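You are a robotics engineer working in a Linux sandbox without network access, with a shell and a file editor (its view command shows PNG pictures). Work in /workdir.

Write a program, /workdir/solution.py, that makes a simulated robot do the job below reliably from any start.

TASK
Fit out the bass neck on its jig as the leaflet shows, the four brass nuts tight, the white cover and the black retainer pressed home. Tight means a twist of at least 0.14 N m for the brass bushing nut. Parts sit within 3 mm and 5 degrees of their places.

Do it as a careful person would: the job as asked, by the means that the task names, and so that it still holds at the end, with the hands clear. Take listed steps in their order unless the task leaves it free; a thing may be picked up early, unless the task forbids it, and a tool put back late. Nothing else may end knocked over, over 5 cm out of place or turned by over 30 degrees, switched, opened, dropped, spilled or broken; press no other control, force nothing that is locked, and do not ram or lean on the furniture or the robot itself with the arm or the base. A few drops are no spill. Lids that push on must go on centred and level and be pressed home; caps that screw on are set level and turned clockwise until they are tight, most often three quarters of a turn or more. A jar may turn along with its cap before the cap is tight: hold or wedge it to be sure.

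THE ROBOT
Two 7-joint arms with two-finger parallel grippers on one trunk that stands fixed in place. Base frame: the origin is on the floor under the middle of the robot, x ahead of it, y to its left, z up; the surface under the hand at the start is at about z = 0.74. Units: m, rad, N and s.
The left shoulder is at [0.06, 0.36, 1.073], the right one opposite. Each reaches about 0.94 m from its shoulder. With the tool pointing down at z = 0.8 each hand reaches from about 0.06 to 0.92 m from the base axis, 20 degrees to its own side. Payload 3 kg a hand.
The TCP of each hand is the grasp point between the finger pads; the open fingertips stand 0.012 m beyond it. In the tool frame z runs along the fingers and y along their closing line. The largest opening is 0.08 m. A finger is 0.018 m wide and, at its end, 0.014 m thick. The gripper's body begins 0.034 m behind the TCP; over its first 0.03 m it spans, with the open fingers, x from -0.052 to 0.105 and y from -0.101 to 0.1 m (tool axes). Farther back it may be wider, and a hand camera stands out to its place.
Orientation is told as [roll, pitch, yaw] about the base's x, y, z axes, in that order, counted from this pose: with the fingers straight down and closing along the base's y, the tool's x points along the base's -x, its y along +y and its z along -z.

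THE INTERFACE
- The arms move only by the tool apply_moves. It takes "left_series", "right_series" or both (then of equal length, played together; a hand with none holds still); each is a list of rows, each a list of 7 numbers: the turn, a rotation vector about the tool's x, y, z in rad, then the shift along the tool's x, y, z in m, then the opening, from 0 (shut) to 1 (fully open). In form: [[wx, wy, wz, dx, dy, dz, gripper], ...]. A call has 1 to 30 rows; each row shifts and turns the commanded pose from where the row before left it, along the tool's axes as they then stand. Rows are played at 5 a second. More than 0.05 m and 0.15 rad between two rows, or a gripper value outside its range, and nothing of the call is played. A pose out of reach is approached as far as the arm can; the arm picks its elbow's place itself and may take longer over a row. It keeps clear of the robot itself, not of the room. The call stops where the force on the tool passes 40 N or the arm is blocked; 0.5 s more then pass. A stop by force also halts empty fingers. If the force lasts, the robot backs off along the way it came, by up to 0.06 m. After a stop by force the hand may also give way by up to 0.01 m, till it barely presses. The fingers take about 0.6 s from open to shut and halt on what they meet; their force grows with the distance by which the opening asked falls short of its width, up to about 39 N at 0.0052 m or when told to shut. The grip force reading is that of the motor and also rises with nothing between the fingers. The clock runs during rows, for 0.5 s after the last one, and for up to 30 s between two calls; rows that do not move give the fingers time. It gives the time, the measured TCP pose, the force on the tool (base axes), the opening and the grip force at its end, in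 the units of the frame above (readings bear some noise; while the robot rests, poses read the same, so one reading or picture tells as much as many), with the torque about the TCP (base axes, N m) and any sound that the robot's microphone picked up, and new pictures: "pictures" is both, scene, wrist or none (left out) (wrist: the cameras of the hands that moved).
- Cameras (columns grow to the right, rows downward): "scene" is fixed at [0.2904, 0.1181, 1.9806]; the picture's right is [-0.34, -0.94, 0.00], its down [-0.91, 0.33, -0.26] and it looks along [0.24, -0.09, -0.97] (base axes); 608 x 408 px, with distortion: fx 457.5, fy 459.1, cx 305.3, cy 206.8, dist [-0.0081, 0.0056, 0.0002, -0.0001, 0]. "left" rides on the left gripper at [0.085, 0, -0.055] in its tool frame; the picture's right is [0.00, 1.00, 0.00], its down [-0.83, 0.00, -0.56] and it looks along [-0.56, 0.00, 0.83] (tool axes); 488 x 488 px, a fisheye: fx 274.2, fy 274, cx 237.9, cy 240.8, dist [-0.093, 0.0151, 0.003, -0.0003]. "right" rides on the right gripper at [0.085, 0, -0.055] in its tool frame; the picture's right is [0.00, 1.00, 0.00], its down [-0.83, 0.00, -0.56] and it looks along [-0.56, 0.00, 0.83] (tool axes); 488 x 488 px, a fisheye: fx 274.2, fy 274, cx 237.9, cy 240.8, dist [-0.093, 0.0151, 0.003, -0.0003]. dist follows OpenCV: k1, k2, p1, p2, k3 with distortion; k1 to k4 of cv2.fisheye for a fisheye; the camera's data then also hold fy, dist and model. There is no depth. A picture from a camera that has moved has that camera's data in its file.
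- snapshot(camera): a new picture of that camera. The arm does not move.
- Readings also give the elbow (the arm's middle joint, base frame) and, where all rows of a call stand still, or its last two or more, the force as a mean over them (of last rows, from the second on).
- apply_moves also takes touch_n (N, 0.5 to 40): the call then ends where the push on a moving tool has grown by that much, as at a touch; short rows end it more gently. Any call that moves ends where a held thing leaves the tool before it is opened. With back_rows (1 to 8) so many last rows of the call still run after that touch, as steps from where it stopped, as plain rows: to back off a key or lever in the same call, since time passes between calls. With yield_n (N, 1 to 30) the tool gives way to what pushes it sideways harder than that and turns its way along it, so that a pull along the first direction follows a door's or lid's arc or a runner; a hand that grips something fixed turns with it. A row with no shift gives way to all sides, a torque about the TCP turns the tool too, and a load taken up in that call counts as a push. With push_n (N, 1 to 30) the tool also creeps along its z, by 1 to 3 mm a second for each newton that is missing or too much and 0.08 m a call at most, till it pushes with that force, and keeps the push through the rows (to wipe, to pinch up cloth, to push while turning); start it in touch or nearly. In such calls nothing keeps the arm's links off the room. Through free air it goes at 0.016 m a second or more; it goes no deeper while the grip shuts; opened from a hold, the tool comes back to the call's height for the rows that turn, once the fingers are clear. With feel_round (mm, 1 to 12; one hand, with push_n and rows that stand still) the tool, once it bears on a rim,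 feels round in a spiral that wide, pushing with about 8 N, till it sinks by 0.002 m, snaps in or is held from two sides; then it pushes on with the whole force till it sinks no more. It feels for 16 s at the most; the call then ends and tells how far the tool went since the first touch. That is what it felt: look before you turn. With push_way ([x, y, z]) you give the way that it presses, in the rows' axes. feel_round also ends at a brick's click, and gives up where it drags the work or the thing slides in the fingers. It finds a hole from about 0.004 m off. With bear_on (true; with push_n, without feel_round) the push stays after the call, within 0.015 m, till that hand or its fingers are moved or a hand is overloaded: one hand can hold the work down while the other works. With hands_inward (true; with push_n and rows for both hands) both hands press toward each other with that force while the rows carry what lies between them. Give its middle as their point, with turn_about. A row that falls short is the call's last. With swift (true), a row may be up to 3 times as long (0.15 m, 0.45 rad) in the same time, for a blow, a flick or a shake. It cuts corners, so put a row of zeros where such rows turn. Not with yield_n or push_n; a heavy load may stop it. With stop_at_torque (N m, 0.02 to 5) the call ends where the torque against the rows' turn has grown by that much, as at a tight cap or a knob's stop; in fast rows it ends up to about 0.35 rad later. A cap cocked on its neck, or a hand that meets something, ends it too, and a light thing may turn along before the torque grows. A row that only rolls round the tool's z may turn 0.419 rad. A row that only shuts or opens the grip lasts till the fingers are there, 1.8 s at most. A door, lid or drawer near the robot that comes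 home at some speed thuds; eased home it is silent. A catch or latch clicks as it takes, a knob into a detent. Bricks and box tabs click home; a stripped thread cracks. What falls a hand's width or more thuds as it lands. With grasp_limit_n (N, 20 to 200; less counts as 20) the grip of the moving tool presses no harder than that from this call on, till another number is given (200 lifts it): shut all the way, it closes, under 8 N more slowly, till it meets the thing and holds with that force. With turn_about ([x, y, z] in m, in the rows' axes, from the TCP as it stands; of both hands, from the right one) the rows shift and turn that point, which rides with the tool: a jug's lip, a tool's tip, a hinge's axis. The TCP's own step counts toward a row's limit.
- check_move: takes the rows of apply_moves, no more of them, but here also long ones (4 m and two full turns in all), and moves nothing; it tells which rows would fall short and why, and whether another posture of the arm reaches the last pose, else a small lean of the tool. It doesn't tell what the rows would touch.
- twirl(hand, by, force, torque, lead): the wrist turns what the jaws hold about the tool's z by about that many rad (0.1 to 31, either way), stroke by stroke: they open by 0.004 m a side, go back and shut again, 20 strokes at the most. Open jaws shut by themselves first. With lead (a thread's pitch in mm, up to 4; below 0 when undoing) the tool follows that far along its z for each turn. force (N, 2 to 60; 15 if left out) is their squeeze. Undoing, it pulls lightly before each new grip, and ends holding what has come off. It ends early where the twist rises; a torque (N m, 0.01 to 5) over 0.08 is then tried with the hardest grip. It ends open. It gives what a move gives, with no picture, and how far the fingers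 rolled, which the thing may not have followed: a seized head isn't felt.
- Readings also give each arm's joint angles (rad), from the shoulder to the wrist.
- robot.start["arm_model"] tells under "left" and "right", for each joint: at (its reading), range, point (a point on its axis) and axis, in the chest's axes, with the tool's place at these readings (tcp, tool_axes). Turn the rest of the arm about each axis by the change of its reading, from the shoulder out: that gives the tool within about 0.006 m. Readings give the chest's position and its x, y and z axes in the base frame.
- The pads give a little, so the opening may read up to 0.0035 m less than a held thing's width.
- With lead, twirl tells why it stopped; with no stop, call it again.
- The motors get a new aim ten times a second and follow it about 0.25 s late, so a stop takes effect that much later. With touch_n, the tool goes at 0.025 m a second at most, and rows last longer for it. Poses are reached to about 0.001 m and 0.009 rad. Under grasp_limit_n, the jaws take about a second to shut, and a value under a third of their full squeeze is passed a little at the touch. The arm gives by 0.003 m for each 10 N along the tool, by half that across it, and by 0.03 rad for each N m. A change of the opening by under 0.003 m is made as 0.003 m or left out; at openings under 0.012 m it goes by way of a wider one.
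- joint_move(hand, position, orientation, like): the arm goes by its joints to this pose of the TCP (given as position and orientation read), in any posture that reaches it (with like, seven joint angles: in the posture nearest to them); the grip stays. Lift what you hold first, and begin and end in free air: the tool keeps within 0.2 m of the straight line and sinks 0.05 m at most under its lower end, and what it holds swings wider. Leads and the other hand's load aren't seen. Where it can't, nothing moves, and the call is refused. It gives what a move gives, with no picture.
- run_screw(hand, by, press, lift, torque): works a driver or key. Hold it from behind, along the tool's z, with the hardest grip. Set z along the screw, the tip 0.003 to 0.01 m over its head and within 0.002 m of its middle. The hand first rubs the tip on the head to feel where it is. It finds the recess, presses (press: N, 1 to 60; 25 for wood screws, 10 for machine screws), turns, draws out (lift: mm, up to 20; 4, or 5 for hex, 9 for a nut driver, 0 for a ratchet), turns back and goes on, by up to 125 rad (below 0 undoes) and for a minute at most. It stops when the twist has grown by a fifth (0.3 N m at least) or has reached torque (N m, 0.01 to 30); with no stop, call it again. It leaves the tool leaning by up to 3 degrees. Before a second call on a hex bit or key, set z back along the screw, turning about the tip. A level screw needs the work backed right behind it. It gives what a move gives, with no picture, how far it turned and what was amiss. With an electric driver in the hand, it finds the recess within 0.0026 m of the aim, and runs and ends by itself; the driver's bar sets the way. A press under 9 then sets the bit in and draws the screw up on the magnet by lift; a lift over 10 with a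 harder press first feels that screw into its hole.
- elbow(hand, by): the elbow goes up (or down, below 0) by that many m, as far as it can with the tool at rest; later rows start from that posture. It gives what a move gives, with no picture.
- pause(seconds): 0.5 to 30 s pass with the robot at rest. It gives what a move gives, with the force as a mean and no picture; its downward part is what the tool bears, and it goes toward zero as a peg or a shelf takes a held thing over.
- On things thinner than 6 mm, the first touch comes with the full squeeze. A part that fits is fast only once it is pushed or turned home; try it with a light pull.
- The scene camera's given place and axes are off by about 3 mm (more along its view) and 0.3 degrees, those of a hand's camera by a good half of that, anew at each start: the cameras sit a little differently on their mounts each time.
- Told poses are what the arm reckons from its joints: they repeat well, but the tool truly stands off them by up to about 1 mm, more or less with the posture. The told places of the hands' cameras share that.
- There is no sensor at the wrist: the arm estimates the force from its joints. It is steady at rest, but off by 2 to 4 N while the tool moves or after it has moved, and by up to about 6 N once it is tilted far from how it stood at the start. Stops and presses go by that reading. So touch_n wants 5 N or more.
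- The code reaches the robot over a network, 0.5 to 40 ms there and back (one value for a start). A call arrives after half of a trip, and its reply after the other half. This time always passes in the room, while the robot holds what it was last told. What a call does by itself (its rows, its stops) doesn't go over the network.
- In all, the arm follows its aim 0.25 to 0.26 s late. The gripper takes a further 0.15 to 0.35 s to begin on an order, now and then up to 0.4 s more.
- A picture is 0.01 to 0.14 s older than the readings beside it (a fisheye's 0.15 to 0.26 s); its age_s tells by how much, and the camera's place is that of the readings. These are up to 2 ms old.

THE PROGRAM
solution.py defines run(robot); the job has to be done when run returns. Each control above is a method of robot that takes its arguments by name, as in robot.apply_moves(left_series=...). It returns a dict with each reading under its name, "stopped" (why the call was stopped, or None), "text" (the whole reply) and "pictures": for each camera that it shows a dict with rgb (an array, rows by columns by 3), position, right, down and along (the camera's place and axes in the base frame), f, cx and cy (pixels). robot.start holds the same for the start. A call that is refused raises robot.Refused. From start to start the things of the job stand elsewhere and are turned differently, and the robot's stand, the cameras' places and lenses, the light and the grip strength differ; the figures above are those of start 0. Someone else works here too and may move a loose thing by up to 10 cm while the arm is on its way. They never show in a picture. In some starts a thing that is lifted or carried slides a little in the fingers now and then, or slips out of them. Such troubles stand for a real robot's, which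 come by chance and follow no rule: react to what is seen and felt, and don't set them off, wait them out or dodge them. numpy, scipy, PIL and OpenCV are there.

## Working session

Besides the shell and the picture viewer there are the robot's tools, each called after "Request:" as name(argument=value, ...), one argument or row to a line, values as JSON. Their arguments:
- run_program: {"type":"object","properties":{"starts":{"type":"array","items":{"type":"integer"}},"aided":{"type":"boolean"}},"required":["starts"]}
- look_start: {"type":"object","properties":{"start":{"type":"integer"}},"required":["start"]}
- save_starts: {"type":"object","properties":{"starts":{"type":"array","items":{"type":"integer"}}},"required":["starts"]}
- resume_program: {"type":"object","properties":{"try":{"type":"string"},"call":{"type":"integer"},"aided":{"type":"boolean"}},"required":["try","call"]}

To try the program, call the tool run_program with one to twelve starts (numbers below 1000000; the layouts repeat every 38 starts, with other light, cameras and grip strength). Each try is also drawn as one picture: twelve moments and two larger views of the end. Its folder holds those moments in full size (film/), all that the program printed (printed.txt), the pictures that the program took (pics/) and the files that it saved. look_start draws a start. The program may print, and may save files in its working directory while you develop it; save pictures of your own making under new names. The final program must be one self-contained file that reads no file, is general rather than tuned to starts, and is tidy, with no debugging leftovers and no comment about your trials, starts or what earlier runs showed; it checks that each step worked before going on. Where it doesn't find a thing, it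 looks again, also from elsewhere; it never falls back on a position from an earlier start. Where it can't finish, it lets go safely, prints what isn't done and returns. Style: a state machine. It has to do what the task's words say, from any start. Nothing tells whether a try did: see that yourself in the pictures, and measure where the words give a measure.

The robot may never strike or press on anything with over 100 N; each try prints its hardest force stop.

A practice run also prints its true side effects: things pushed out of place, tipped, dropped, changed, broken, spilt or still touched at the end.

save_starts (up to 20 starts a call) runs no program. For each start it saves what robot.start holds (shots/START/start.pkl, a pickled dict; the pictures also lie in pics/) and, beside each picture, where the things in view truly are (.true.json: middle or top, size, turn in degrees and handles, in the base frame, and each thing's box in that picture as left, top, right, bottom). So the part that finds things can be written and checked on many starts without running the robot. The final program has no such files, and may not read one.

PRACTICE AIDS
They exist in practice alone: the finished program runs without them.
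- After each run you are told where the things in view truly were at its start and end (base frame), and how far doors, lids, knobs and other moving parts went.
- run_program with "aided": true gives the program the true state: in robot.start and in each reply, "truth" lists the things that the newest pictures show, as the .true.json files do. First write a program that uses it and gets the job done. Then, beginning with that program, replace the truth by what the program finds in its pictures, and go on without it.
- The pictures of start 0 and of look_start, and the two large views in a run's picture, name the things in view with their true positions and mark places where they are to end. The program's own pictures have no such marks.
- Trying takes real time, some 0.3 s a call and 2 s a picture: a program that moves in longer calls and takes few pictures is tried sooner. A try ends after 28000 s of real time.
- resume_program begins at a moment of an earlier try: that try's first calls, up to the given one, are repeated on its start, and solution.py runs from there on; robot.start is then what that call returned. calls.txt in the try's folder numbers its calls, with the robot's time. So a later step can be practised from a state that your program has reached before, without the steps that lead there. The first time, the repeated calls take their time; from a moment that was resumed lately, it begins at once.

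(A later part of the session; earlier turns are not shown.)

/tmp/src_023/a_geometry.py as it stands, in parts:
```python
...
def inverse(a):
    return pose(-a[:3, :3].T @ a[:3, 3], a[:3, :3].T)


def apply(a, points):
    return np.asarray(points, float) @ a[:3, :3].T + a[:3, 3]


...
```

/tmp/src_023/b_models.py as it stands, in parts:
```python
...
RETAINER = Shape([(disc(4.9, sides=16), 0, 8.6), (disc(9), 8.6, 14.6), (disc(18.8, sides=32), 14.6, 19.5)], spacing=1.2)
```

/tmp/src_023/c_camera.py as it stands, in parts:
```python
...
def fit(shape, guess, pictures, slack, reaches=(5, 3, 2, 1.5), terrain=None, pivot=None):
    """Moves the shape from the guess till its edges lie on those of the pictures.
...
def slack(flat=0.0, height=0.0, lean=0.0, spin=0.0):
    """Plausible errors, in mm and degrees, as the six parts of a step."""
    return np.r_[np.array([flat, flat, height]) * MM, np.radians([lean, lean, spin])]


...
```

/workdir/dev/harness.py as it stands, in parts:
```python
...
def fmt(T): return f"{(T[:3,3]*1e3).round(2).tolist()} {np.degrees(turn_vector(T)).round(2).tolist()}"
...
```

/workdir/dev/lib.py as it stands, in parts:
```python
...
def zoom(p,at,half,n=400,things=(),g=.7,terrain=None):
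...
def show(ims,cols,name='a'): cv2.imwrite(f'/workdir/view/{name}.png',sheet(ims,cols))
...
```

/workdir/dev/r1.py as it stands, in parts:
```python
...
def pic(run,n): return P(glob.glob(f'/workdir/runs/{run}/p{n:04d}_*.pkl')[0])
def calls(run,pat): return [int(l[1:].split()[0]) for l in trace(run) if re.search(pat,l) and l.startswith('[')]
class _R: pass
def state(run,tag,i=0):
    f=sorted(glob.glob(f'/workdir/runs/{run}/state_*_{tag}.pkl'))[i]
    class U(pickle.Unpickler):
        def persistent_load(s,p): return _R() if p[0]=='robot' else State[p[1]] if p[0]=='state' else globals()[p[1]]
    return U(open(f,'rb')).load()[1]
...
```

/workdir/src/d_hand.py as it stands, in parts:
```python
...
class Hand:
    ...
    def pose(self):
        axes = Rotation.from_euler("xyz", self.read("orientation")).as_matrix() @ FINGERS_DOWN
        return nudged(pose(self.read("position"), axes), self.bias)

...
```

```bash
cd /workdir && cat dev/lib.py; cat dev/r9.py; cat src/c_camera.py
```

```text
"""loads the src parts into one namespace for offline work"""
import sys,glob,pickle,os
sys.path.insert(0,'/workdir/dev')
for _f in sorted(glob.glob('/workdir/src/*.py')): exec(compile(open(_f).read(),_f,'exec'))
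from v import sheet
def ori2R(o): return Rotation.from_euler('xyz',o).as_matrix()@FINGERS_DOWN
def P(f,mount=None):
    import re
    d=pickle.load(open(f,'rb'))
    if 'told' in d:
        p=Picture.__new__(Picture); p.__dict__.update(d); p.rgb=p.rgb.astype(np.float32)
        p.tool=p.told@inverse(CAMERA_SEAT)
        if mount is not None: p.place=p.told@mount
    else:
        p=Picture(d,0.08,np.eye(4) if mount is None else mount,np.zeros(3),None); p.truth=d.get('truth')
    p.name=f
    return p
def PP(g,mount=None): return [P(f,mount) for f in sorted(glob.glob('/workdir/runs/'+g))]
def gam(im,g=0.6): return (255*(np.clip(im,0,255)/255.)**g).astype(np.uint8)
def zoom(p,at,half,n=400,things=(),g=.7,terrain=None):
    at=np.array(at,float); a=at-p.eye; d=np.linalg.norm(a); a/=d
    r=-p.place[:3,0]; r=unit(r-a*(r@a)); dn=np.cross(a,r)
    t=(np.arange(n)+.5)/n*2-1; X,Y=np.meshgrid(t*half,t*half)
    im=gam(p.sample(p.project(at+X[...,None]*r+Y[...,None]*dn),how=cv2.INTER_CUBIC)[...,::-1],g).copy()
    for S,T in things:
        idx,_,_=visible_edges(S,T,p,terrain); Q=apply(T,S.points[idx])-p.eye; Q=Q/(Q@a)[:,None]*d
        for q in Q: cv2.circle(im,(int((q@r/half+1)/2*n),int((q@dn/half+1)/2*n)),1,(0,0,255),-1)
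    return im
def ortho(p,T,half,res=0.00025,grid=0.01,g=0.7):
    hx,hy=(half,half) if np.isscalar(half) else half
    a=np.arange(-hx,hx,res)+res/2; b=np.arange(hy,-hy,-res)-res/2; A,B=np.meshgrid(a,b)
    im=gam(p.sample(p.project(apply(T,np.stack([A,B,0*A],-1))),how=cv2.INTER_CUBIC)[...,::-1],g).copy()
    if grid:
        for x in np.arange(-int(hx/grid),int(hx/grid)+1)*grid:
            for y in np.arange(-int(hy/grid),int(hy/grid)+1)*grid:
                cv2.circle(im,(int(round((x+hx)/res-.5)),int(round((hy-y)/res-.5))),3 if abs(x)+abs(y)<1e-9 else 1,(0,255,255),-1)
    return im
def show(ims,cols,name='a'): cv2.imwrite(f'/workdir/view/{name}.png',sheet(ims,cols))
def fmt(T): return f"{(T[:3,3]*1e3).round(2).tolist()} {np.degrees(turn_vector(T)).round(2).tolist()}"
def fitpar(make,par,Ts,views,free,dof=slack(3,3,0,3),reaches=(3,2,1.5,1.5),terrain=None):
    """shape parameters + one pose per group of views"""
    par=dict(par); Ts=list(Ts); use=np.nonzero(dof>0)[0]
    for reach in reaches:
        S=make(par); D=[]
        for k in free:
            p2=dict(par); p2[k]+=1e-4; D.append((make(p2).points-S.points)/1e-4)
        A=[];b=[];w=[]
        for gi,(T,vs) in enumerate(zip(Ts,views)):
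            for v in vs:
                idx,px,n=visible_edges(S,T,v,terrain)
                if not len(idx): continue
                off,cl=nearest_edges(v,px,n,reach); pts=apply(T,S.points[idx])
                pull=np.stack([((v.project(pts+1e-5*a)-px)*n).sum(1)/1e-5 for a in np.eye(3)],1)
                J=np.zeros((len(idx),len(free)+len(use)*len(Ts)))
                for j,d in enumerate(D): J[:,j]=((d[idx]@T[:3,:3].T)*pull).sum(1)
                J[:,len(free)+gi*len(use):][:,:len(use)]=np.c_[pull,np.cross(pts-T[:3,3],pull)][:,use]*dof[use]
                A.append(J);b.append(off);w.append(cl)
        A,b,w=map(np.concatenate,(A,b,w)); x=np.zeros(A.shape[1])
        for wd in (reach,.5*reach,.3*reach,.3*reach,.3*reach):
            W=w/(1+((b-A@x)/wd)**2); x=np.linalg.solve(A.T@(W[:,None]*A)+np.eye(len(x))*2,A.T@(W*b))
        for j,k in enumerate(free): par[k]+=x[j]
        for gi in range(len(Ts)):
            st=np.zeros(6); st[use]=x[len(free)+gi*len(use):][:len(use)]*dof[use]; Ts[gi]=nudged(Ts[gi],st)
    print({k:round(float(v),2) for k,v in par.items()},'support',np.mean(w*np.exp(-((b-A@x)/.9)**2)).round(3))
    return par,Ts
def cal(g,G,n=None):
    V=PP(g,np.eye(4)); G,m=calibrate(V if n is None else V[n],G); return G,m
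_C={}
def data(s):
    """calibrated pictures, plate and start truth of a data run"""
    f=f'/workdir/dev/cal{s}.pkl'
    V=[v for v in PP(f'018_start{s}/p0*right.pkl',np.eye(4))]
    if not os.path.exists(f):
        import re,ast
        t=open(f'/workdir/runs/018_start{s}/printed.txt').read(); a=[ast.literal_eval(x) for x in re.findall(r'\[[^\]]*\]',t.split('\n')[0])]
        pickle.dump((pose(np.array(a[0])*MM,turn(np.radians(a[1]))),pose(np.array(a[2])*MM,turn(np.radians(a[3])))),open(f,'wb'))
    G,m=pickle.load(open(f,'rb'))
    tint=table_tint(V[0].rgb)
    for v in V: v.place=v.told@m; v.tint=tint
    from tr import truth
    T=truth(s)
    if s==2: V=V[:-5]
    return V,G,T
STARTS=(2,9,10,12,15,18,19,20,21,24,25,32)
from r1 import *
# r9.py run x,y,z half n1 n2 ...
run=sys.argv[1]; at=np.array(eval(sys.argv[2]))*MM; half=float(sys.argv[3])*MM
ims=[]
for n in sys.argv[4:]:
    p=pic(run,int(n)); im=zoom(p,at,half,330); cv2.putText(im,n,(4,16),0,.55,(0,255,255),1); ims.append(im)
show(ims,min(len(ims),4) if len(ims)!=6 else 3)


# ---------------------------------------------------------------- pictures

CAMERA_SEAT = pose([0.085, 0, -0.055], np.c_[[0, 1, 0], unit(np.array([-0.125, 0, -0.085])), unit(np.array([-0.085, 0, 0.125]))])


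def finger_boxes(width):
    """The pads and the upper fingers as (low, high) corners in the tool's frame."""
    half = width / 2 / MM
    one = np.array([((-9, half, -8), (9, half + 14, 12)), ((-10, half + 5, -16), (10, half + 20, -8)),
                    ((-10.5, half + 8, -34), (10.5, half + 27, -16))])
    return np.vstack([one, np.sort(one * [1, -1, 1], 1)]) * MM


# The palm, the box on its back, the camera and the wrist.
BODY_BOXES = np.array([((-19, -102, -105), (19, 102, -34)), ((-52, -17, -81), (-19, 17, -45)),
                       ((72, -14, -85), (107, 14, -50)), ((-48, -48, -210), (48, 48, -100))]) * MM


class Picture:
    """A picture of a hand's camera, with the camera's and the tool's place when it was taken."""

    def __init__(self, shot, width, mount, offset, tint):
        self.rgb, self.tint = shot["rgb"].astype(np.float32), tint
        self.focal, self.centre = np.array([shot["f"], shot["fy"]]), np.array([shot["cx"], shot["cy"]])
        self.bend = np.array(shot["dist"], float)
        axes = Rotation.from_matrix(np.c_[shot["right"], shot["down"], shot["along"]]).as_matrix()
        self.told = pose(shot["position"] + offset, axes)
        self.place, self.tool, self.width = self.told @ mount, self.told @ inverse(CAMERA_SEAT), width

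    @property
    def eye(self):
        return self.place[:3, 3]

    def tones(self):
        """Lightness, warmth and greenness of each pixel, as logarithms, with the table's grey at zero."""
        levels = np.log((cv2.GaussianBlur(self.rgb, (0, 0), 0.7) + 10) / self.tint).astype(np.float32)
        return cv2.transform(levels, np.array([[1 / 3, 1 / 3, 1 / 3], [1, 0, -1], [-0.5, 1, -0.5]]))

    def edge_maps(self):
        """For eight directions of the normal, how clear an edge lies near each pixel."""
        smooth = cv2.GaussianBlur(self.rgb, (0, 0), 0.8)
        across, down = (cv2.Sobel(smooth, cv2.CV_32F, k, 1 - k) / 8 for k in (1, 0))
        uu, vv, uv = (across ** 2).sum(2), (down ** 2).sum(2), (across * down).sum(2)
        angle, power = 0.5 * np.arctan2(2 * uv, uu - vv), np.hypot(uu - vv, 2 * uv)
        clear = power / (power + (2 + 0.04 * smooth.mean(2)) ** 2)
        clear *= power / (cv2.dilate(power, np.ones((3, 3), np.uint8)) + 1e-6)
        maps = [cv2.dilate(clear * np.cos(angle - k * math.pi / 8) ** 6, np.ones((3, 3), np.uint8)) for k in range(8)]
        return np.array([cv2.GaussianBlur(one, (0, 0), 0.9) for one in maps])

    def from_tool(self):
        """The same picture with all places given in the tool's frame."""
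        other = copy.copy(self)
        other.place, other.tool = inverse(self.tool) @ self.place, np.eye(4)
        return other

    def project(self, points):
        local = (points - self.eye) @ self.place[:3, :3]
        radius = np.hypot(local[..., 0], local[..., 1]) + 1e-12
        angle = np.arctan2(radius, local[..., 2])
        bent = angle * np.polyval(np.r_[self.bend[::-1], 1], np.minimum(angle, 1.3) ** 2)
        return local[..., :2] * (bent / radius)[..., None] * self.focal + self.centre

    def sample(self, pixels, image=None, how=cv2.INTER_LINEAR):
        pixels = np.asarray(pixels, np.float32)
        count = pixels.size // 2
        table = np.resize(pixels, (-(-count // 1024), 1024, 2))
        image = self.rgb if image is None else image
        values = cv2.remap(image, table, None, how, borderMode=cv2.BORDER_REPLICATE)
        return values.reshape((-1,) + image.shape[2:])[:count].reshape(pixels.shape[:-1] + image.shape[2:])

    def shows(self, points, pixels=None):
        """Which points lie in the picture and are not hidden by the hand."""
        pixels = self.project(points) if pixels is None else pixels
        size = np.array(self.rgb.shape[1::-1])
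        seen = (pixels > 5).all(-1) & (pixels < size - 6).all(-1) & (np.linalg.norm(pixels - self.centre, axis=-1) < 265)
        back = inverse(self.tool)
        eye = apply(back, self.eye)
        rate = 1 / (apply(back, points) - eye + 1e-12)
        for low, high in [*finger_boxes(self.width), BODY_BOXES[0]]:
            a, b = (low - 1.2 * MM - eye) * rate, (high + 1.2 * MM - eye) * rate
            enter, leave = np.minimum(a, b).max(-1), np.maximum(a, b).min(-1)
            seen &= ~((enter < leave) & (enter < 1) & (leave > 0))
        return seen


# ---------------------------------------------------------------- fitting a shape's edges to pictures

def visible_edges(shape, place, picture, terrain=None):
    """Edge points of the placed shape that show: their indices, pixels and normals in the picture."""
    index = shape.seen_from(apply(inverse(place), picture.eye))
    points = apply(place, shape.points[index])
    pixels = picture.project(points)
    seen = picture.shows(points, pixels)
    if terrain:
        seen &= ~terrain.hides(points, picture.eye)
    index, pixels = index[seen], pixels[seen]
    along = unit(picture.project(apply(place, shape.points[index] + 0.1 * MM * shape.ways[index])) - pixels)
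    return index, pixels, along[:, ::-1] * [1, -1]


def nearest_edges(picture, pixels, normals, reach):
    """How far along each normal the best edge lies (pixels), and how clear it is (0 to 1)."""
    steps = np.arange(-reach - 1, reach + 1.01, 0.5)
    lanes = np.array([-1, 0, 1])[:, None] * (normals[:, ::-1] * [1, -1])[:, None, None]
    spots = pixels[:, None, None] + steps[:, None, None] * normals[:, None, None] + lanes
    colours = picture.sample(spots, how=cv2.INTER_CUBIC).mean(2)
    slope = np.linalg.norm(colours[:, 2:] - colours[:, :-2], axis=2)
    peak = np.zeros(slope.shape, bool)
    peak[:, 1:-1] = (slope[:, 1:-1] >= slope[:, 2:]) & (slope[:, 1:-1] >= slope[:, :-2])
    floor = 2.5 + 0.04 * colours.mean((1, 2))
    worth = peak * np.sqrt(slope) * np.exp(-(steps[1:-1] / reach) ** 2)
    row, best = np.arange(len(pixels)), np.clip(worth.argmax(1), 1, len(steps) - 4)
    before, top, after = (slope[row, best + k] for k in (-1, 0, 1))
    offset = steps[best + 1] + 0.25 * np.clip((before - after) / np.minimum(before - 2 * top + after, -1e-6), -2, 2)
    return offset, peak[row, best] * top ** 2 / (top ** 2 + floor ** 2)


Fit = collections.namedtuple("Fit", "place support count firmness")


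def fit(shape, guess, pictures, slack, reaches=(5, 3, 2, 1.5), terrain=None, pivot=None):
    """Moves the shape from the guess till its edges lie on those of the pictures.

    slack tells how far each of the six parts of a step may plausibly go, turning about the shape's origin or the pivot.
    The result's support is the share of the visible edges that were found, its firmness the information that the
    pictures give about the step.
    """
    at_pivot = np.eye(6)
    if pivot is not None:
        at_pivot[:3, 3:] = np.cross(np.eye(3), pivot - guess[:3, 3]).T
    place, prior = guess, at_pivot.T @ np.diag(1 / np.maximum(slack, 1e-6) ** 2) @ at_pivot
    support, count, firmness = 0.0, 0, np.zeros((6, 6))
    for reach in reaches:
        found = []
        for picture in pictures:
            index, pixels, normals = visible_edges(shape, place, picture, terrain)
            if len(index):
                offset, clear = nearest_edges(picture, pixels, normals, reach)
                points = apply(place, shape.points[index])
                pull = np.stack([((picture.project(points + 1e-5 * axis) - pixels) * normals).sum(1) / 1e-5
                                 for axis in np.eye(3)], 1)
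                found.append((np.c_[pull, np.cross(points - place[:3, 3], pull)], offset, clear))
        if not found:
            return Fit(place, 0.0, 0, firmness)
        rates, offset, clear = (np.concatenate(part) for part in zip(*found))
        drift, step = step_between(guess, place), np.zeros(6)
        for width in (reach, 0.5 * reach, 0.3 * reach, 0.3 * reach):
            weight = clear / (1 + ((offset - rates @ step) / width) ** 2)
            firmness = rates.T @ (weight[:, None] * rates)
            step = np.linalg.solve(firmness + prior, rates.T @ (weight * offset) - prior @ drift)
        place = nudged(place, step)
        support, count = float(np.mean(clear * np.exp(-((offset - rates @ step) / 0.9) ** 2))), len(offset)
    return Fit(place, support, count, firmness)


def slack(flat=0.0, height=0.0, lean=0.0, spin=0.0):
    """Plausible errors, in mm and degrees, as the six parts of a step."""
    return np.r_[np.array([flat, flat, height]) * MM, np.radians([lean, lean, spin])]


def calibrate(pictures, plate):
    """The plate's pose and the camera's true seat on its mount, from one hand's pictures of the plate; or None."""
    posture, guess, x = np.diag(slack(0.4, 0.4, 0.08, 0.08) ** 2), plate, np.zeros(9)

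    def unpack(x):
        return nudged(guess, np.r_[x[:2], 0, 0, 0, x[2]]), nudged(np.eye(4), x[3:])

    def misfit(x, sightings):
        plate, mount = unpack(x)
        parts = [root @ step_between(plate, told @ mount @ relative) for told, relative, root in sightings]
        return np.concatenate(parts + [x[3:] / slack(2.5, 2.5, 0.2, 0.2)])

    sideways = [np.array([x, y, 0]) for x in range(-8, 9, 4) for y in range(-8, 9, 4)]
    for widest, shifts in ((8, sideways), (5, [0 * UP, 2.5 * UP, -2.5 * UP]), (3, [0 * UP])):
        sightings = []
        for picture in pictures:
            fits = [fit(PLATE, shifted(plate, shift * MM), [picture], slack(4, 3, 0.1, 1.5), np.geomspace(widest, 1.5, 5))
                    for shift in shifts]
            seen = max(fits, key=lambda one: one.support)
            if seen.support > 0.4 and seen.count > 60:
                firmness = seen.firmness @ np.linalg.inv(np.eye(6) + posture @ seen.firmness)
                root = np.linalg.cholesky((firmness + firmness.T) / 2 + 1e-6 * np.eye(6)).T
                sightings.append((picture.told, inverse(picture.place) @ seen.place, root))
        if len(sightings) < 3:
            return None
        x = optimize.least_squares(misfit, x, x_scale=MM, loss="soft_l1", args=(sightings,)).x
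        plate, mount = unpack(x)
        for picture in pictures:
            picture.place = picture.told @ mount
    supports = [fit(PLATE, plate, [picture], slack(0.5, 0.5, 0.1, 0.2), (2, 1.5)).support for picture in pictures]
    return (plate, mount) if sorted(supports)[1] > 0.75 * max(supports) else None
```

```bash
cd /workdir && for f in runs/0{1[4-9],2[0-9]}*/trace.txt; do awk -v f=$(basename $(dirname $f)) '/MOVE retainer.* seat /{on=1; s=f} on&&/sure|grasp|inhand|push/{x=$0; sub(/^\[[0-9]+ t=[0-9]+\] +/,"",x); if (x~/^inhand/) {ih=x; n=$1} else if (x~/^grasp/) g=x; else if (x~/^sure/) su=x; else p=p" PUSH"} on&&/insert/{x=$0; sub(/.*insert/,"",x); print s, n, $1, substr(su,15,22), substr(g,index(g,"miss")), substr(ih,8,42), p, substr(x,1,32); on=0; p=""}' $f; done | sed 's/, / /g' | cut -c1-200
```

```text
019_start4 [665 [670 [0.2 -0.32 0.0] [-0. miss [0.96 0.0 0.43] [-0.3 0.07 -0.22] [-0.07 -0.18 0.0] s=  PUSH  True off [-0.31 0.64 -0.1] [0
019_start5 [678 [683 [-0.53 -0.69 -0.0] [ miss [0.12 0.0 0.17] [-0.51 -0.01 -0.36] [0.04 -0.19 -0.01]  PUSH  True off [-0.29 0.71 0.44] [0
019_start7 [693 [695 [-0.23 0.27 0.0] [0. miss [0.25 0.0 -0.03] [-0.27 0.12 -0.28] [0.14 -0.42 0.01] s   True off [0.52 0.09 0.59] [-0
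020_start10 [629 [637 [-0.21 -0.24 -0.0] [ miss [-0.39 0.0 -0.18] [-0.6 0.2 -0.2] [0.0 -0.6 0.0] s=0.66/   True off [0.13 0.38 0.21] [0.
020_start2 [605 [613 [0.19 -0.17 0.0] [-0 miss [0.49 0.0 -0.37] [-0.8 -0.0 -0.2] [0.2 -0.9 0.0] s=0.68  PUSH  True off [0.14 0.67 0.24] [-0
021_start12 [668 [672 [0.22 -0.32 -0.63] [ miss [-1.02 0.0 0.08] [-0.6 -0.0 -0.2] [0.0 0.0 0.0] s=0.62/   True off [0.24 0.36 0.64] [-0
021_start19 [710 [718 [0.18 -0.13 0.0] [0. miss [-0.21 0.0 -0.22] [-0.6 0.0 -0.1] [0.0 -0.4 0.0] s=0.58/   True off [0.06 0.62 0.3] [0.3
021_start9 [659 [665 [0.25 0.37 0.0] [0.0 miss [-0.32 0.0 0.19] [-0.2 0.0 -0.1] [0.0 -0.5 -0.0] s=0.64   True off [0.55 0.2 0.24] [0.0
022_start15 [1143 [1146 [-0.05 0.26 -0.0] [0 miss [0.38 0.0 -0.19] [-0.4 0.2 -0.0] [-0.0 -0.6 -0.0] s=0.7   True off [-0.11 0.06 1.12] [-
022_start18 [627 [632 [0.25 0.86 -0.1] [-1 miss [0.45 0.0 0.15] [-0.1 -0.0 -0.0] [0.1 0.4 -0.0] s=0.51   True off [0.0 0.14 0.65] [0.1
022_start31 [760 [769 [-0.24 -0.2 0.0] [0. miss [0.15 0.0 0.37] [0.8 0.2 0.3] [-0.1 -0.3 -0.0] s=0.56/   True off [-0.21 -0.57 1.08] [
023_start1 [789 [795 [0.36 0.87 0.0] [0.0 miss [-0.53 0.0 0.27] [-0.6 0.0 -0.1] [0.1 -0.4 -0.0] s=0.57  PUSH  False off [2.01 -1.75 2.79] [
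023_start1 [857 [861 [-0.52 0.26 -0.0] [- miss [0.18 0.0 -0.24] [1.1 0.1 -0.0] [-0.1 0.0 0.0] s=0.41/0  PUSH  the retainer has slipped out of
023_start20 [723 [730 [0.34 0.12 0.0] [-0. miss [-0.7 0.0 -0.47] [0.1 0.0 -0.0] [0.1 0.5 -0.0] s=0.72/0  PUSH  False off [-0.09 2.26 2.78] [
023_start3 [983 [986 [-0.97 -0.53 -0.01]  miss [-0.59 0.0 -0.64] [0.8 0.0 1.4] [0.0 13.4 0.0] s=0.60/0.  PUSH  False off [0.44 0.37 9.72] [-
024_start0 [485 [490 [-0.59 1.71 0.0] [-0 miss [0.04 0.0 -0.7] [-0.3 0.1 -0.1] [-0.2 -0.4 -0.0] s=0.6   True off [-0.36 -0.07 0.2] [-
024_start1 [360 [365 [-1.67 1.36 0.0] [-0 miss [-0.66 0.0 -0.63] [-0.5 -0.0 -0.1] [-0.0 0.2 -0.0] s=0.5   True off [0.22 0.29 0.66] [0.
024_start20 [448 [455 [0.43 0.99 0.17] [-2 miss [0.07 0.0 -0.02] [-0.6 -0.3 -0.1] [0.7 -0.8 -0.0] s=0.6   True off [0.25 -0.14 0.95] [-
024_start3 [364 [371 [-0.42 -0.12 0.0] [0 miss [-0.62 0.0 -0.24] [-0.4 0.1 -0.1] [-0.1 -0.3 0.0] s=0.64   True off [-0.28 0.55 0.71] [-
025_start11 [345 [354 [-0.6 0.14 0.0] [-0. miss [0.23 0.0 -0.69] [-0.4 0.2 -0.2] [0.0 -0.3 -0.0] s=0.68   True off [0.41 0.27 0.02] [-0
025_start14 [364 [370 [-1.36 -0.18 -0.0] [ miss [0.6 0.0 -0.32] [-0.4 -0.2 -0.1] [0.4 -0.3 0.0] s=0.60   True off [0.64 -0.06 0.95] [-
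025_start16 [315 [342 [-1.92 0.6 -0.0] [-0 miss [0.46 0.0 -1.16] [-0.8 0.2 -0.2] [-0.3 -0.4 -0.0] s=0.6   True off [0.23 0.55 0.94] [0.
025_start17 [370 [375 [-1.01 -0.08 -0.0] [ miss [-0.67 0.0 -0.57] [-0.5 -0.0 -0.1] [-0.2 -0.6 0.0] s=0.6   True off [0.22 -0.18 0.79] [-
025_start21 [349 [416 [-1.43 0.2 -0.0] [0. miss [-0.34 0.0 -0.02] [-1.5 -0.1 -0.5] [0.4 -0.7 -0.0] s=0.7   True off [-1.01 -1.15 2.18] [
025_start24 [383 [422 [1.28 0.29 0.0] [-0. miss [0.18 0.0 0.23] [-1.1 -0.2 -0.4] [0.2 -0.3 -0.0] s=0.6   True off [0.45 0.67 1.35] [-0
025_start8 [329 [337 [-0.83 1.04 0.0] [-0 miss [0.66 0.0 -0.75] [-0.2 0.2 0.0] [-0.2 -0.4 0.0] s=0.67/   True off [0.18 -0.02 1.58] [-
```

```bash
cd /workdir/dev && cat r1.py; cat > q1.py <<'E'
from r1 import *
ims=[]
for run,n in (('025_start21',349),('025_start24',383),('025_start16',315),('025_start8',329),('025_start17',370),('024_start3',364)):
    p=pic(run,n); T=p.tool@pose([0,0,0])
    at=apply(p.tool,np.array([0,0,0.012]))
    im=zoom(p,at,0.022,440,g=.6); cv2.putText(im,run,(4,16),0,.55,(0,255,255),1); ims.append(im)
show(ims,3)
E
python3 q1.py; cat ../src/g_planner.py
```

```text
from lib import *
import re
def trace(run): return open(f'/workdir/runs/{run}/trace.txt').read().split('\n')
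def pic(run,n): return P(glob.glob(f'/workdir/runs/{run}/p{n:04d}_*.pkl')[0])
def calls(run,pat): return [int(l[1:].split()[0]) for l in trace(run) if re.search(pat,l) and l.startswith('[')]
class _R: pass
def state(run,tag,i=0):
    f=sorted(glob.glob(f'/workdir/runs/{run}/state_*_{tag}.pkl'))[i]
    class U(pickle.Unpickler):
        def persistent_load(s,p): return _R() if p[0]=='robot' else State[p[1]] if p[0]=='state' else globals()[p[1]]
    return U(open(f,'rb')).load()[1]
def mmdeg(s): return f"{(s[:3]*1e3).round(2).tolist()} {np.degrees(s[3:]).round(2).tolist()}"
def rel(a,b):
    T=inverse(a)@b; return mmdeg(np.r_[T[:3,3],turn_vector(T)])


# ---------------------------------------------------------------- ways to hold a part

NECKS = Kind("neck", NECK, 1, [UP], 360, None, None)

# A pinch: the spot between the pads and their closing directions (degrees) in the part's frame, the width there, how
# far the fingertips may reach past the spot (mm), a penalty, and whether the part can be put in its seat that way.
Pinch = collections.namedtuple("Pinch", "spot yaws width depths penalty fitting")
ALL_ROUND, ACROSS, ALONG = range(0, 360, 15), (90, 270), (0, 180)
PINCHES = {
    NECKS: [Pinch((x, 0, -2), ACROSS, 48, (4,), abs(x + 300) / 20, True) for x in (-300, -275, -325)],
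    HEADS: [Pinch((0, 0, 26), ALL_ROUND, 13.7, (9, 5), 0, True), Pinch((0, 0, 8), ACROSS, 26, (6, 2), 1, False)]
    + [Pinch((0, y, 7), ALONG, 23.6, (4.5, 2), 1, False) for y in (-9, 9)],
    WASHERS: [Pinch((0, 0, 0.75), ALL_ROUND, 22.6, (3.75,), 0, True), Pinch((0, 0, 0.75), ALL_ROUND, 22.6, (0.75,), 2.5, True)],
    NUTS: [Pinch((0, 0, 4), range(0, 360, 60), 19, (2.5, 1.5, 0.5), 0, True),
           Pinch((0, 0, 4), range(15, 360, 30), 21.2, (2.5, 0.5), 0.8, True),
           Pinch((0, 0, 4), range(30, 360, 60), 21.9, (4, 2.5), 0.8, True)],
    BONES: [Pinch((x, 0, 8.5), ACROSS, 5, (2.2, 1), abs(x) / 15, True) for x in (0, -10, 10)]
    + [Pinch((0, 0, 9.6), ACROSS, 5, (0.9,), 1, True), Pinch((0, 0, 5.6), ALONG, 40, (4, 1.7, 0.5), 0.5, False)],
    RETAINERS: [Pinch((0, 0, 17), ALL_ROUND, 18.8, (4.5, 2.2), 0, True), Pinch((0, 0, 11.6), ALL_ROUND, 9, (2,), 0.3, False),
                Pinch((0, 0, 5), ALL_ROUND, 4.9, (2.5,), 0.8, False)],
    COVERS: [Pinch((-10, 0, 8.25), ACROSS, 21.6, (3.2, 1.55), 0, True),
             Pinch((0.15, 0, 8.25), ALONG, 40.1, (4, 1.55), 0.3, False)],
}

# How a part is seated: how far above its final place it is let go (mm), at how many spots it is tried straight down,
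# how widely it is then felt into place (mm), and with what force.
Seating = collections.namedtuple("Seating", "release probes feel force")
SEATING = {NECKS: Seating(0, 1, 0, 0), HEADS: Seating(0, 1, 3, 8), WASHERS: Seating(3.5, 1, 2, 6), NUTS: Seating(6.3, 3, 0, 0),
           BONES: Seating(0, 1, 2, 8), RETAINERS: Seating(0, 17, 0, 0), COVERS: Seating(2, 1, 2, 12)}

# How far a part may lean (rad) when it is set down, and still right itself.
SWAY = {HEADS: 0.34, WASHERS: 1.1, NUTS: 0.7, BONES: 0.22, RETAINERS: 0, COVERS: 0}

# A grip: the tool's pose in the part's frame, the width, a penalty, and whether it serves for seating.
Grip = collections.namedtuple("Grip", "tool width penalty fitting")


def opening_for(width):
    return width + 6 * MM if width < 45 * MM else 70 * MM


@functools.cache
def grips_of(kind):
    """Every grip in which only the pads meet the part."""
    grips = []
    for pinch in PINCHES[kind]:
        spot, width = np.array(pinch.spot) * MM, pinch.width * MM
        for yaw, pitch in itertools.product(pinch.yaws, range(0, 360, 5)):
            axes = pointing(math.radians(yaw - 90), math.radians(pitch))
            points = (kind.shape.points - spot) @ axes / MM
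            wide = np.abs(points[:, 1]) > pinch.width / 2 + 0.7
            for depth, side in itertools.product(pinch.depths, (0, -6, 6)):
                x, z = np.abs(points[:, 0] + side), points[:, 2] + 12 - depth
                if not (wide & (x < 10) & (z < 12.3) | (x < 21) & (z < -31)).any():
                    penalty = pinch.penalty + 0.15 * (pinch.depths[0] - depth) + 0.05 * abs(side)
                    grips.append(Grip(pose(spot - axes @ [side, 0, 12 - depth] * MM, axes), width, penalty, pinch.fitting))
    return grips


# ---------------------------------------------------------------- room for the hands

def skin(boxes, spacing):
    """Points over the faces of the boxes."""
    found = []
    for low, high in boxes:
        grid = np.stack(np.meshgrid(*(np.linspace(a, b, math.ceil((b - a) / spacing) + 1) for a, b in zip(low, high))), -1)
        found.append(grid[((grid == low) | (grid == high)).any(-1)])
    return np.vstack(found)


def swept_fingers(width, opening):
    """The boxes that the fingers pass through from one width to the other."""
    both = np.array([finger_boxes(width), finger_boxes(opening)])
    return np.stack([both[:, :, 0].min(0), both[:, :, 1].max(0)], 1)


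BODY_SKIN, NO_LOAD = skin(BODY_BOXES, 12 * MM), np.zeros((0, 3))


class Room:
    """Tells where the hand fits among the things of a terrain."""

    def __init__(self, terrain):
        self.terrain = terrain
        self.grown = functools.cache(lambda margin: terrain.grown(margin * MM))

    def headroom(self, margin, tools, points):
        """How far the lowest of the tool's points stays above things widened by the margin (mm), at each of the poses."""
        placed = points @ tools[:, :3, :3].transpose(0, 2, 1) + tools[:, None, :3, 3]
        return (placed[..., 2] - self.grown(margin).at(placed)).min(1)

    def crowding(self, tools, width):
        """How close the hand comes to things when it grips that width at these poses; infinite where it would hit them."""
        boxes, cost = swept_fingers(width, opening_for(width)), np.full(len(tools), np.inf)
        fingers, free = skin(boxes, 4 * MM), np.arange(len(tools))
        for margin, points, least in ((1, skin(boxes, 1), -0.2), (4, skin(BODY_BOXES, 1), 3), (1, fingers, -0.2), (4, BODY_SKIN, 3)):
            free = free[self.headroom(margin, tools[free], points) > least * MM]
        opened = skin(finger_boxes(opening_for(width)), 4 * MM)
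        cost[free] = sum(toll * (self.headroom(margin, tools[free], points) < least * MM)
                         for margin, points, least, toll in ((2, opened, -0.2, 1), (4, opened, -0.2, 0.5), (9, BODY_SKIN, 6, 1)))
        return cost

    def in_free_air(self, tools, opening, load=NO_LOAD):
        """By how much the hand and its load have more than enough height at these poses."""
        points = np.vstack([skin(finger_boxes(opening), 9 * MM), BODY_SKIN, load])
        return self.headroom(9, np.array(tools), points) - 12 * MM

    def route(self, hand, target, load):
        """Stations that take the hand over everything to the target: up, across and down."""
        routes = []
        for pull in (0, 0.06, 0.12, 0.2):
            corners = [hand.aim] + [hand.drawn_in(end, pull) for end in (hand.aim, target) if pull] + [target]
            way = np.array([one for a, b in itertools.pairwise(corners) for one in hand.between(a, b, hand.rows_needed(a, b, 0.07))])
            spare = self.in_free_air(way, max(hand.opening, hand.width), load)
            height = max(way[spare < 0, 2, 3] - spare[spare < 0], default=0)
            way[:, 2, 3] = np.maximum(way[:, 2, 3], height)
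            stations = [shifted(corner, UP * max(height - corner[2, 3], 0)) for corner in corners] + [target]
            legs = [gap(a, b) for a, b in itertools.pairwise([hand.aim] + stations)]
            length = sum(far for far, _ in legs) + (hand.spare_reach(way).min() < 3 * MM)
            routes.append((length, [station for station, leg in zip(stations, legs) if max(leg) > 0.5 * MM] or [target]))
            if length < gap(hand.aim, target)[0] + 0.15:
                break
        return min(routes, key=lambda route: route[0])[1]

    def viewpoints(self, hand, spot, distance, count):
        """The cost and the poses of so many clear views of the spot from different sides."""
        ranges, yaws, pitches = (1, 1.35, 1.7), np.radians(range(0, 360, 30)), (-0.2, 0.1, 0.35)
        choices = list(itertools.product(ranges, yaws, pitches))
        tools = np.array([camera_on(spot, distance * far, yaw, pitch) for far, yaw, pitch in choices])
        eyes = (tools @ CAMERA_SEAT)[:, :3, 3]
        around = spot + np.array([[0, 0, 0], [1, 1, 0], [1, -1, 0], [-1, 1, 0], [-1, -1, 0]]) * 8 * MM
        around[:, 2] = np.maximum(around[:, 2], self.terrain.at(around))
        hidden = np.array([self.terrain.hides(around, eye).mean() for eye in eyes])
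        turning = np.abs(hand.wrist(tools) - hand.wrist(hand.aim))
        cost = hand.strain(tools) + 5 * hidden + 0.1 * turning + [2 * (far - 1) - 1.5 * pitch for far, _, pitch in choices]
        cost[self.in_free_air(tools, 0.08) < 0] = np.inf
        total, chosen = 0, []
        for _ in range(count):
            best = cost.argmin()
            total += cost[best]
            chosen.append(tools[best])
            cost += 20 * np.maximum(unit(eyes - spot) @ unit(eyes[best] - spot) - 0.75, 0)
        return total, chosen


# ---------------------------------------------------------------- choosing hands and grips

Hold = collections.namedtuple("Hold", "cost hand grip place")

# The poses at which the right and the left hand meet, tip to tip, to pass a part on.
MEETING = {"right": pose([0.4, 0, 0.97], pointing(math.pi / 2, -math.pi / 2)),
           "left": pose([0.4, 0, 0.97], turn([-math.pi / 2, 0, 0]) @ pointing())}


def distrust(tools, shunned):
    """A cost for each of the poses that is turned much like one of those that are shunned."""
    return sum(1.5 * ((tools[..., :3, :3] * tool[:3, :3]).sum((-1, -2)) > 2.85) for tool in shunned)


def holds(hand, grips, places, room, shunned=()):
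    """The grips in which the hand can have the part at one of the places, each with the best of them; the best first."""
    found = []
    for width in sorted({grip.width for grip in grips}):
        alike = [grip for grip in grips if grip.width == width]
        tools = np.array(places)[None] @ np.array([grip.tool for grip in alike])[:, None]
        cost = hand.strain(tools) + 0.4 * (hand.side == "left") + distrust(tools, shunned)
        possible = np.isfinite(cost) & (cost <= np.sort(cost, 1)[:, min(7, len(places) - 1), None])
        cost[~possible] = np.inf
        cost[possible] += room.crowding(tools[possible], width)
        found += [Hold(row.min() + grip.penalty, hand, grip, places[row.argmin()])
                  for grip, row in zip(alike, cost) if np.isfinite(row.min())]
    return sorted(found, key=lambda hold: hold.cost)


def best_carry(picks, goals, room, seating):
    """Of the picks, the one whose grip also serves best at one of the goals: (cost, pick, put), or None."""
    picks, best = [pick for pick in picks if pick.grip.fitting or not seating], None
    for first in range(0, len(picks), 60):
        if best and picks[first].cost > best[0]:
            break
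        for hand in {pick.hand: None for pick in picks[first:first + 60]}:
            batch = {id(pick.grip): pick for pick in picks[first:first + 60] if pick.hand is hand}
            for put in holds(hand, [pick.grip for pick in batch.values()], goals, room):
                pick = batch[id(put.grip)]
                cost = pick.cost + put.cost - put.grip.penalty
                best = (cost, pick, put) if not best or cost < best[0] else best
    return best


def fingers_clash(a, b, margin):
    """Whether two hands come within the margin (mm) of each other when they hold a part in these grips."""
    points = apply(inverse(a.tool) @ b.tool, skin([*swept_fingers(b.width, opening_for(b.width)), BODY_BOXES[0]], 3 * MM))
    boxes = [*swept_fingers(a.width, opening_for(a.width)), *BODY_BOXES]
    return any(((points > low - margin * MM) & (points < high + margin * MM)).all(1).any() for low, high in boxes)


def best_handover(picks, puts):
    """The pick and the put with the other hand whose grips lie best for passing the part on: (cost, pick, put), or None."""
    pairs = []
    for giver, taker in (("right", "left"), ("left", "right")):
        givers, takers = ([hold for hold in group if hold.hand.side == side][:1500] for group, side in ((picks, giver), (puts, taker)))
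        if givers and takers:
            facing = (inverse(MEETING[giver]) @ MEETING[taker])[:3, :3]
            wanted = np.array([(hold.grip.tool[:3, :3] @ facing).ravel() for hold in givers])
            off = np.arccos(np.clip((wanted @ np.array([hold.grip.tool[:3, :3].ravel() for hold in takers]).T - 1) / 2, -1, 1))
            cost = np.add.outer([hold.cost for hold in givers], [hold.cost for hold in takers]) + np.where(off < 0.85, off, np.inf)
            for i, j in zip(*np.unravel_index(np.argsort(cost, None)[:300], cost.shape)):
                pairs += [(cost[i, j], givers[i], takers[j])] if np.isfinite(cost[i, j]) else []
    pairs.sort(key=lambda pair: pair[0])
    found = (next(((cost + toll, a, b) for cost, a, b in pairs if not fingers_clash(a.grip, b.grip, margin)), None)
             for margin, toll in ((1.5, 0), (0.3, 1)))
    return min(filter(None, found), key=lambda pair: pair[0], default=None)
```

View /workdir/view/a.png

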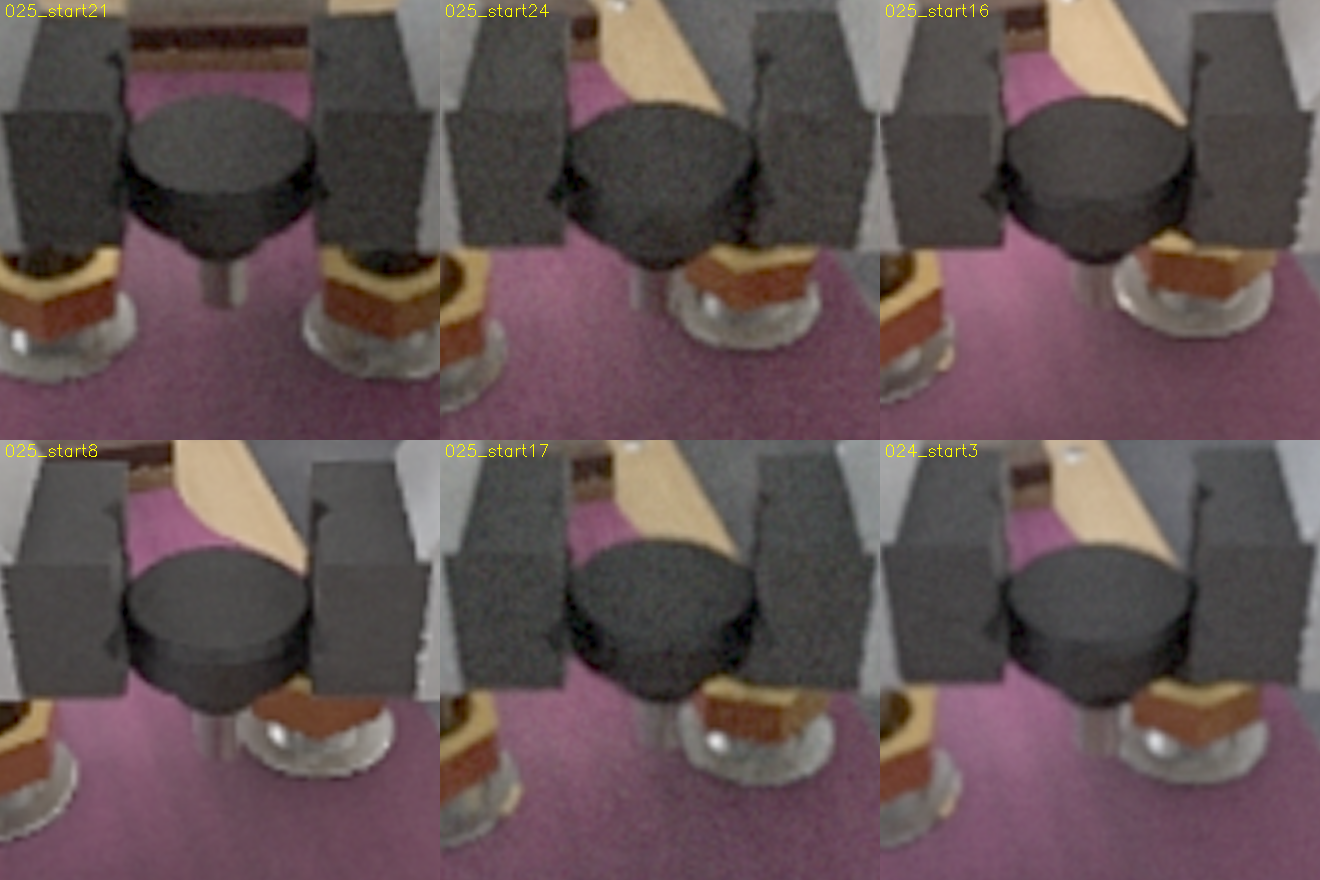

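```bash
cd /workdir && grep -h "sure retainer" runs/0{19,2[0-9]}*/trace.txt | sed 's/, / /g' | cut -c1-100 | awk '{printf "%s | ", substr($0,index($0,"retainer")+9)} NR%2==0{print ""}'; cd dev; cat > q2.py <<'E'
from r1 import *
ims=[]
for run,n in (('025_start21',343),('025_start16',309),('025_start8',323),('025_start14',358),('021_start19',None),('021_start9',None)):
    n=n or calls(run,'sure retainer')[-1]
    n=[c for c in calls(run,'sure retainer')][-1]
    p=pic(run,n); t=[t for t in p.truth if t['name'].startswith('round')][0]
    c=np.array(t['centre']); g=pose(np.r_[c[:2],round((c[2]-.01)*1e3/4)*4e-3 if abs(c[2]-.754)>.002 else c[2]-.01])
    f=fit(RETAINER,g,[p],slack(2,.1,0,4),(6,4,3,2,1.5))
    print(run,n,t['centre'],t['tilt'],t['size'],fmt(f.place),round(f.support,2),f.count,(apply(inverse(p.tool),c)*1e3).round(1))
    im=zoom(p,c,0.022,440,[(RETAINER,f.place)],g=.6); cv2.putText(im,run,(4,16),0,.55,(0,255,255),1); ims.append(im)
show(ims,3)
E
python3 q2.py
```

```text
[0.2 -0.32 0.0] [-0.0 -0.0 0.0] s=0.57 n=65 | [-0.53 -0.69 -0.0] [0.0 -0.0 0.0] s=0.62 n=66 | 
[-0.23 0.27 0.0] [0.0 -0.0 0.0] s=0.49 n=67 | [-0.21 -0.24 -0.0] [0.0 0.0 0.0] s=0.51 n=74 | 
[0.19 -0.17 0.0] [-0.0 -0.0 0.0] s=0.55 n=66 | [0.01 -0.5 -0.01] [0.28 0.01 0.28] s=0.73 n=42 | 
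[0.22 -0.32 -0.63] [2.88 0.33 0.54] s=0.59 n=42 | [-0.86 0.39 0.0] [-0.0 -0.0 0.0] s=0.51 n=83 | 
[0.18 -0.13 0.0] [0.0 -0.0 0.0] s=0.49 n=67 | [0.25 0.37 0.0] [0.0 -0.0 0.0] s=0.68 n=67 | 
[0.34 0.59 0.0] [-0.0 -0.0 0.0] s=0.43 n=60 | [-0.73 0.83 -0.0] [0.0 -0.0 0.0] s=0.64 n=129 | 
[-0.05 0.26 -0.0] [0.0 -0.0 -0.0] s=0.65 n=129 | [-0.45 0.44 -0.01] [-0.0 -0.0 -0.0] s=0.74 n=67 | 
[-0.15 0.39 -0.25] [0.56 -1.02 -0.65] s=0.57 n=44 | [0.25 0.86 -0.1] [-1.7 0.03 1.4] s=0.45 n=90 | 
[0.12 0.15 0.0] [0.0 -0.0 0.0] s=0.56 n=84 | [-0.24 -0.2 0.0] [0.0 -0.0 -0.0] s=0.65 n=127 | 
[0.25 0.25 0.0] [0.0 -0.0 0.08] s=0.27 n=66 | [0.36 0.87 0.0] [0.0 0.0 -0.13] s=0.32 n=131 | 
[-2.6 2.52 -0.01] [-0.0 -0.0 2.26] s=0.55 n=49 | [-0.52 0.26 -0.0] [-0.0 0.0 -0.78] s=0.35 n=96 | 
[-1.31 -0.84 0.01] [-0.33 -0.89 1.43] s=0.35 n=129 | [0.34 0.12 0.0] [-0.0 -0.0 -0.02] s=0.34 n=132 | 
[-0.85 0.41 0.0] [-0.0 0.0 0.02] s=0.31 n=67 | [-0.76 0.1 -0.0] [0.0 -0.0 -0.92] s=0.32 n=43 | 
[-0.97 -0.53 -0.01] [0.0 -0.0 -0.46] s=0.23 n=32 | [-2.57 1.65 -0.01] [-0.0 0.0 -0.04] s=0.36 n=64 | 
[-0.59 1.71 0.0] [-0.0 -0.0 0.02] s=0.20 n=68 | [-1.67 1.36 0.0] [-0.0 0.0 0.03] s=0.34 n=67 | 
[0.43 0.99 0.17] [-2.71 -0.41 0.68] s=0.36 n=130 | [-0.42 -0.12 0.0] [0.0 0.0 0.0] s=0.27 n=67 | 
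[-0.6 0.14 0.0] [-0.0 -0.0 0.03] s=0.35 n=55 | [-1.36 -0.18 -0.0] [0.0 -0.0 -0.01] s=0.34 n=67 | 
[-1.92 0.6 -0.0] [-0.0 0.0 0.01] s=0.29 n=66 | [-1.01 -0.08 -0.0] [-0.0 -0.0 0.02] s=0.42 n=67 | 
[-1.43 0.2 -0.0] [0.0 0.0 0.09] s=0.39 n=67 | [1.28 0.29 0.0] [-0.0 -0.0 0.09] s=0.32 n=130 | 
[-0.83 1.04 0.0] [-0.0 -0.0 -0.04] s=0.26 n=66 | 025_start21 343 [0.664, -0.262, 0.758] 0 [0.019, 0.019, 0.02] [664.16, -261.27, 748.0] [0.0, -0.0, 0.06] 0.74 68 [-0.7  0.2 59. ]
025_start16 309 [0.389, -0.161, 0.75] 0 [0.019, 0.019, 0.02] [389.56, -160.99, 740.0] [-0.0, -0.0, 0.19] 0.71 65 [ 2.1 -3.1 56.7]
025_start8 323 [0.818, -0.352, 0.75] 0 [0.019, 0.019, 0.02] [818.71, -352.4, 740.0] [0.0, -0.0, 0.13] 0.59 65 [ 1.5  1.  58.7]
025_start14 358 [0.478, -0.233, 0.75] 0 [0.019, 0.019, 0.02] [477.78, -232.54, 740.0] [0.0, -0.0, 0.05] 0.61 67 [ 0.8 -0.6 58.1]
021_start19 704 [0.542, -0.549, 0.75] 0 [0.019, 0.019, 0.02] [542.05, -549.1, 740.0] [0.0, -0.0, 0.08] 0.49 67 [-2.  -1.9 57.8]
021_start9 653 [0.601, -0.159, 0.75] 0 [0.019, 0.019, 0.02] [601.67, -158.73, 740.01] [0.0, -0.0, 0.02] 0.68 67 [ 0.6  1.1 58.9]
```

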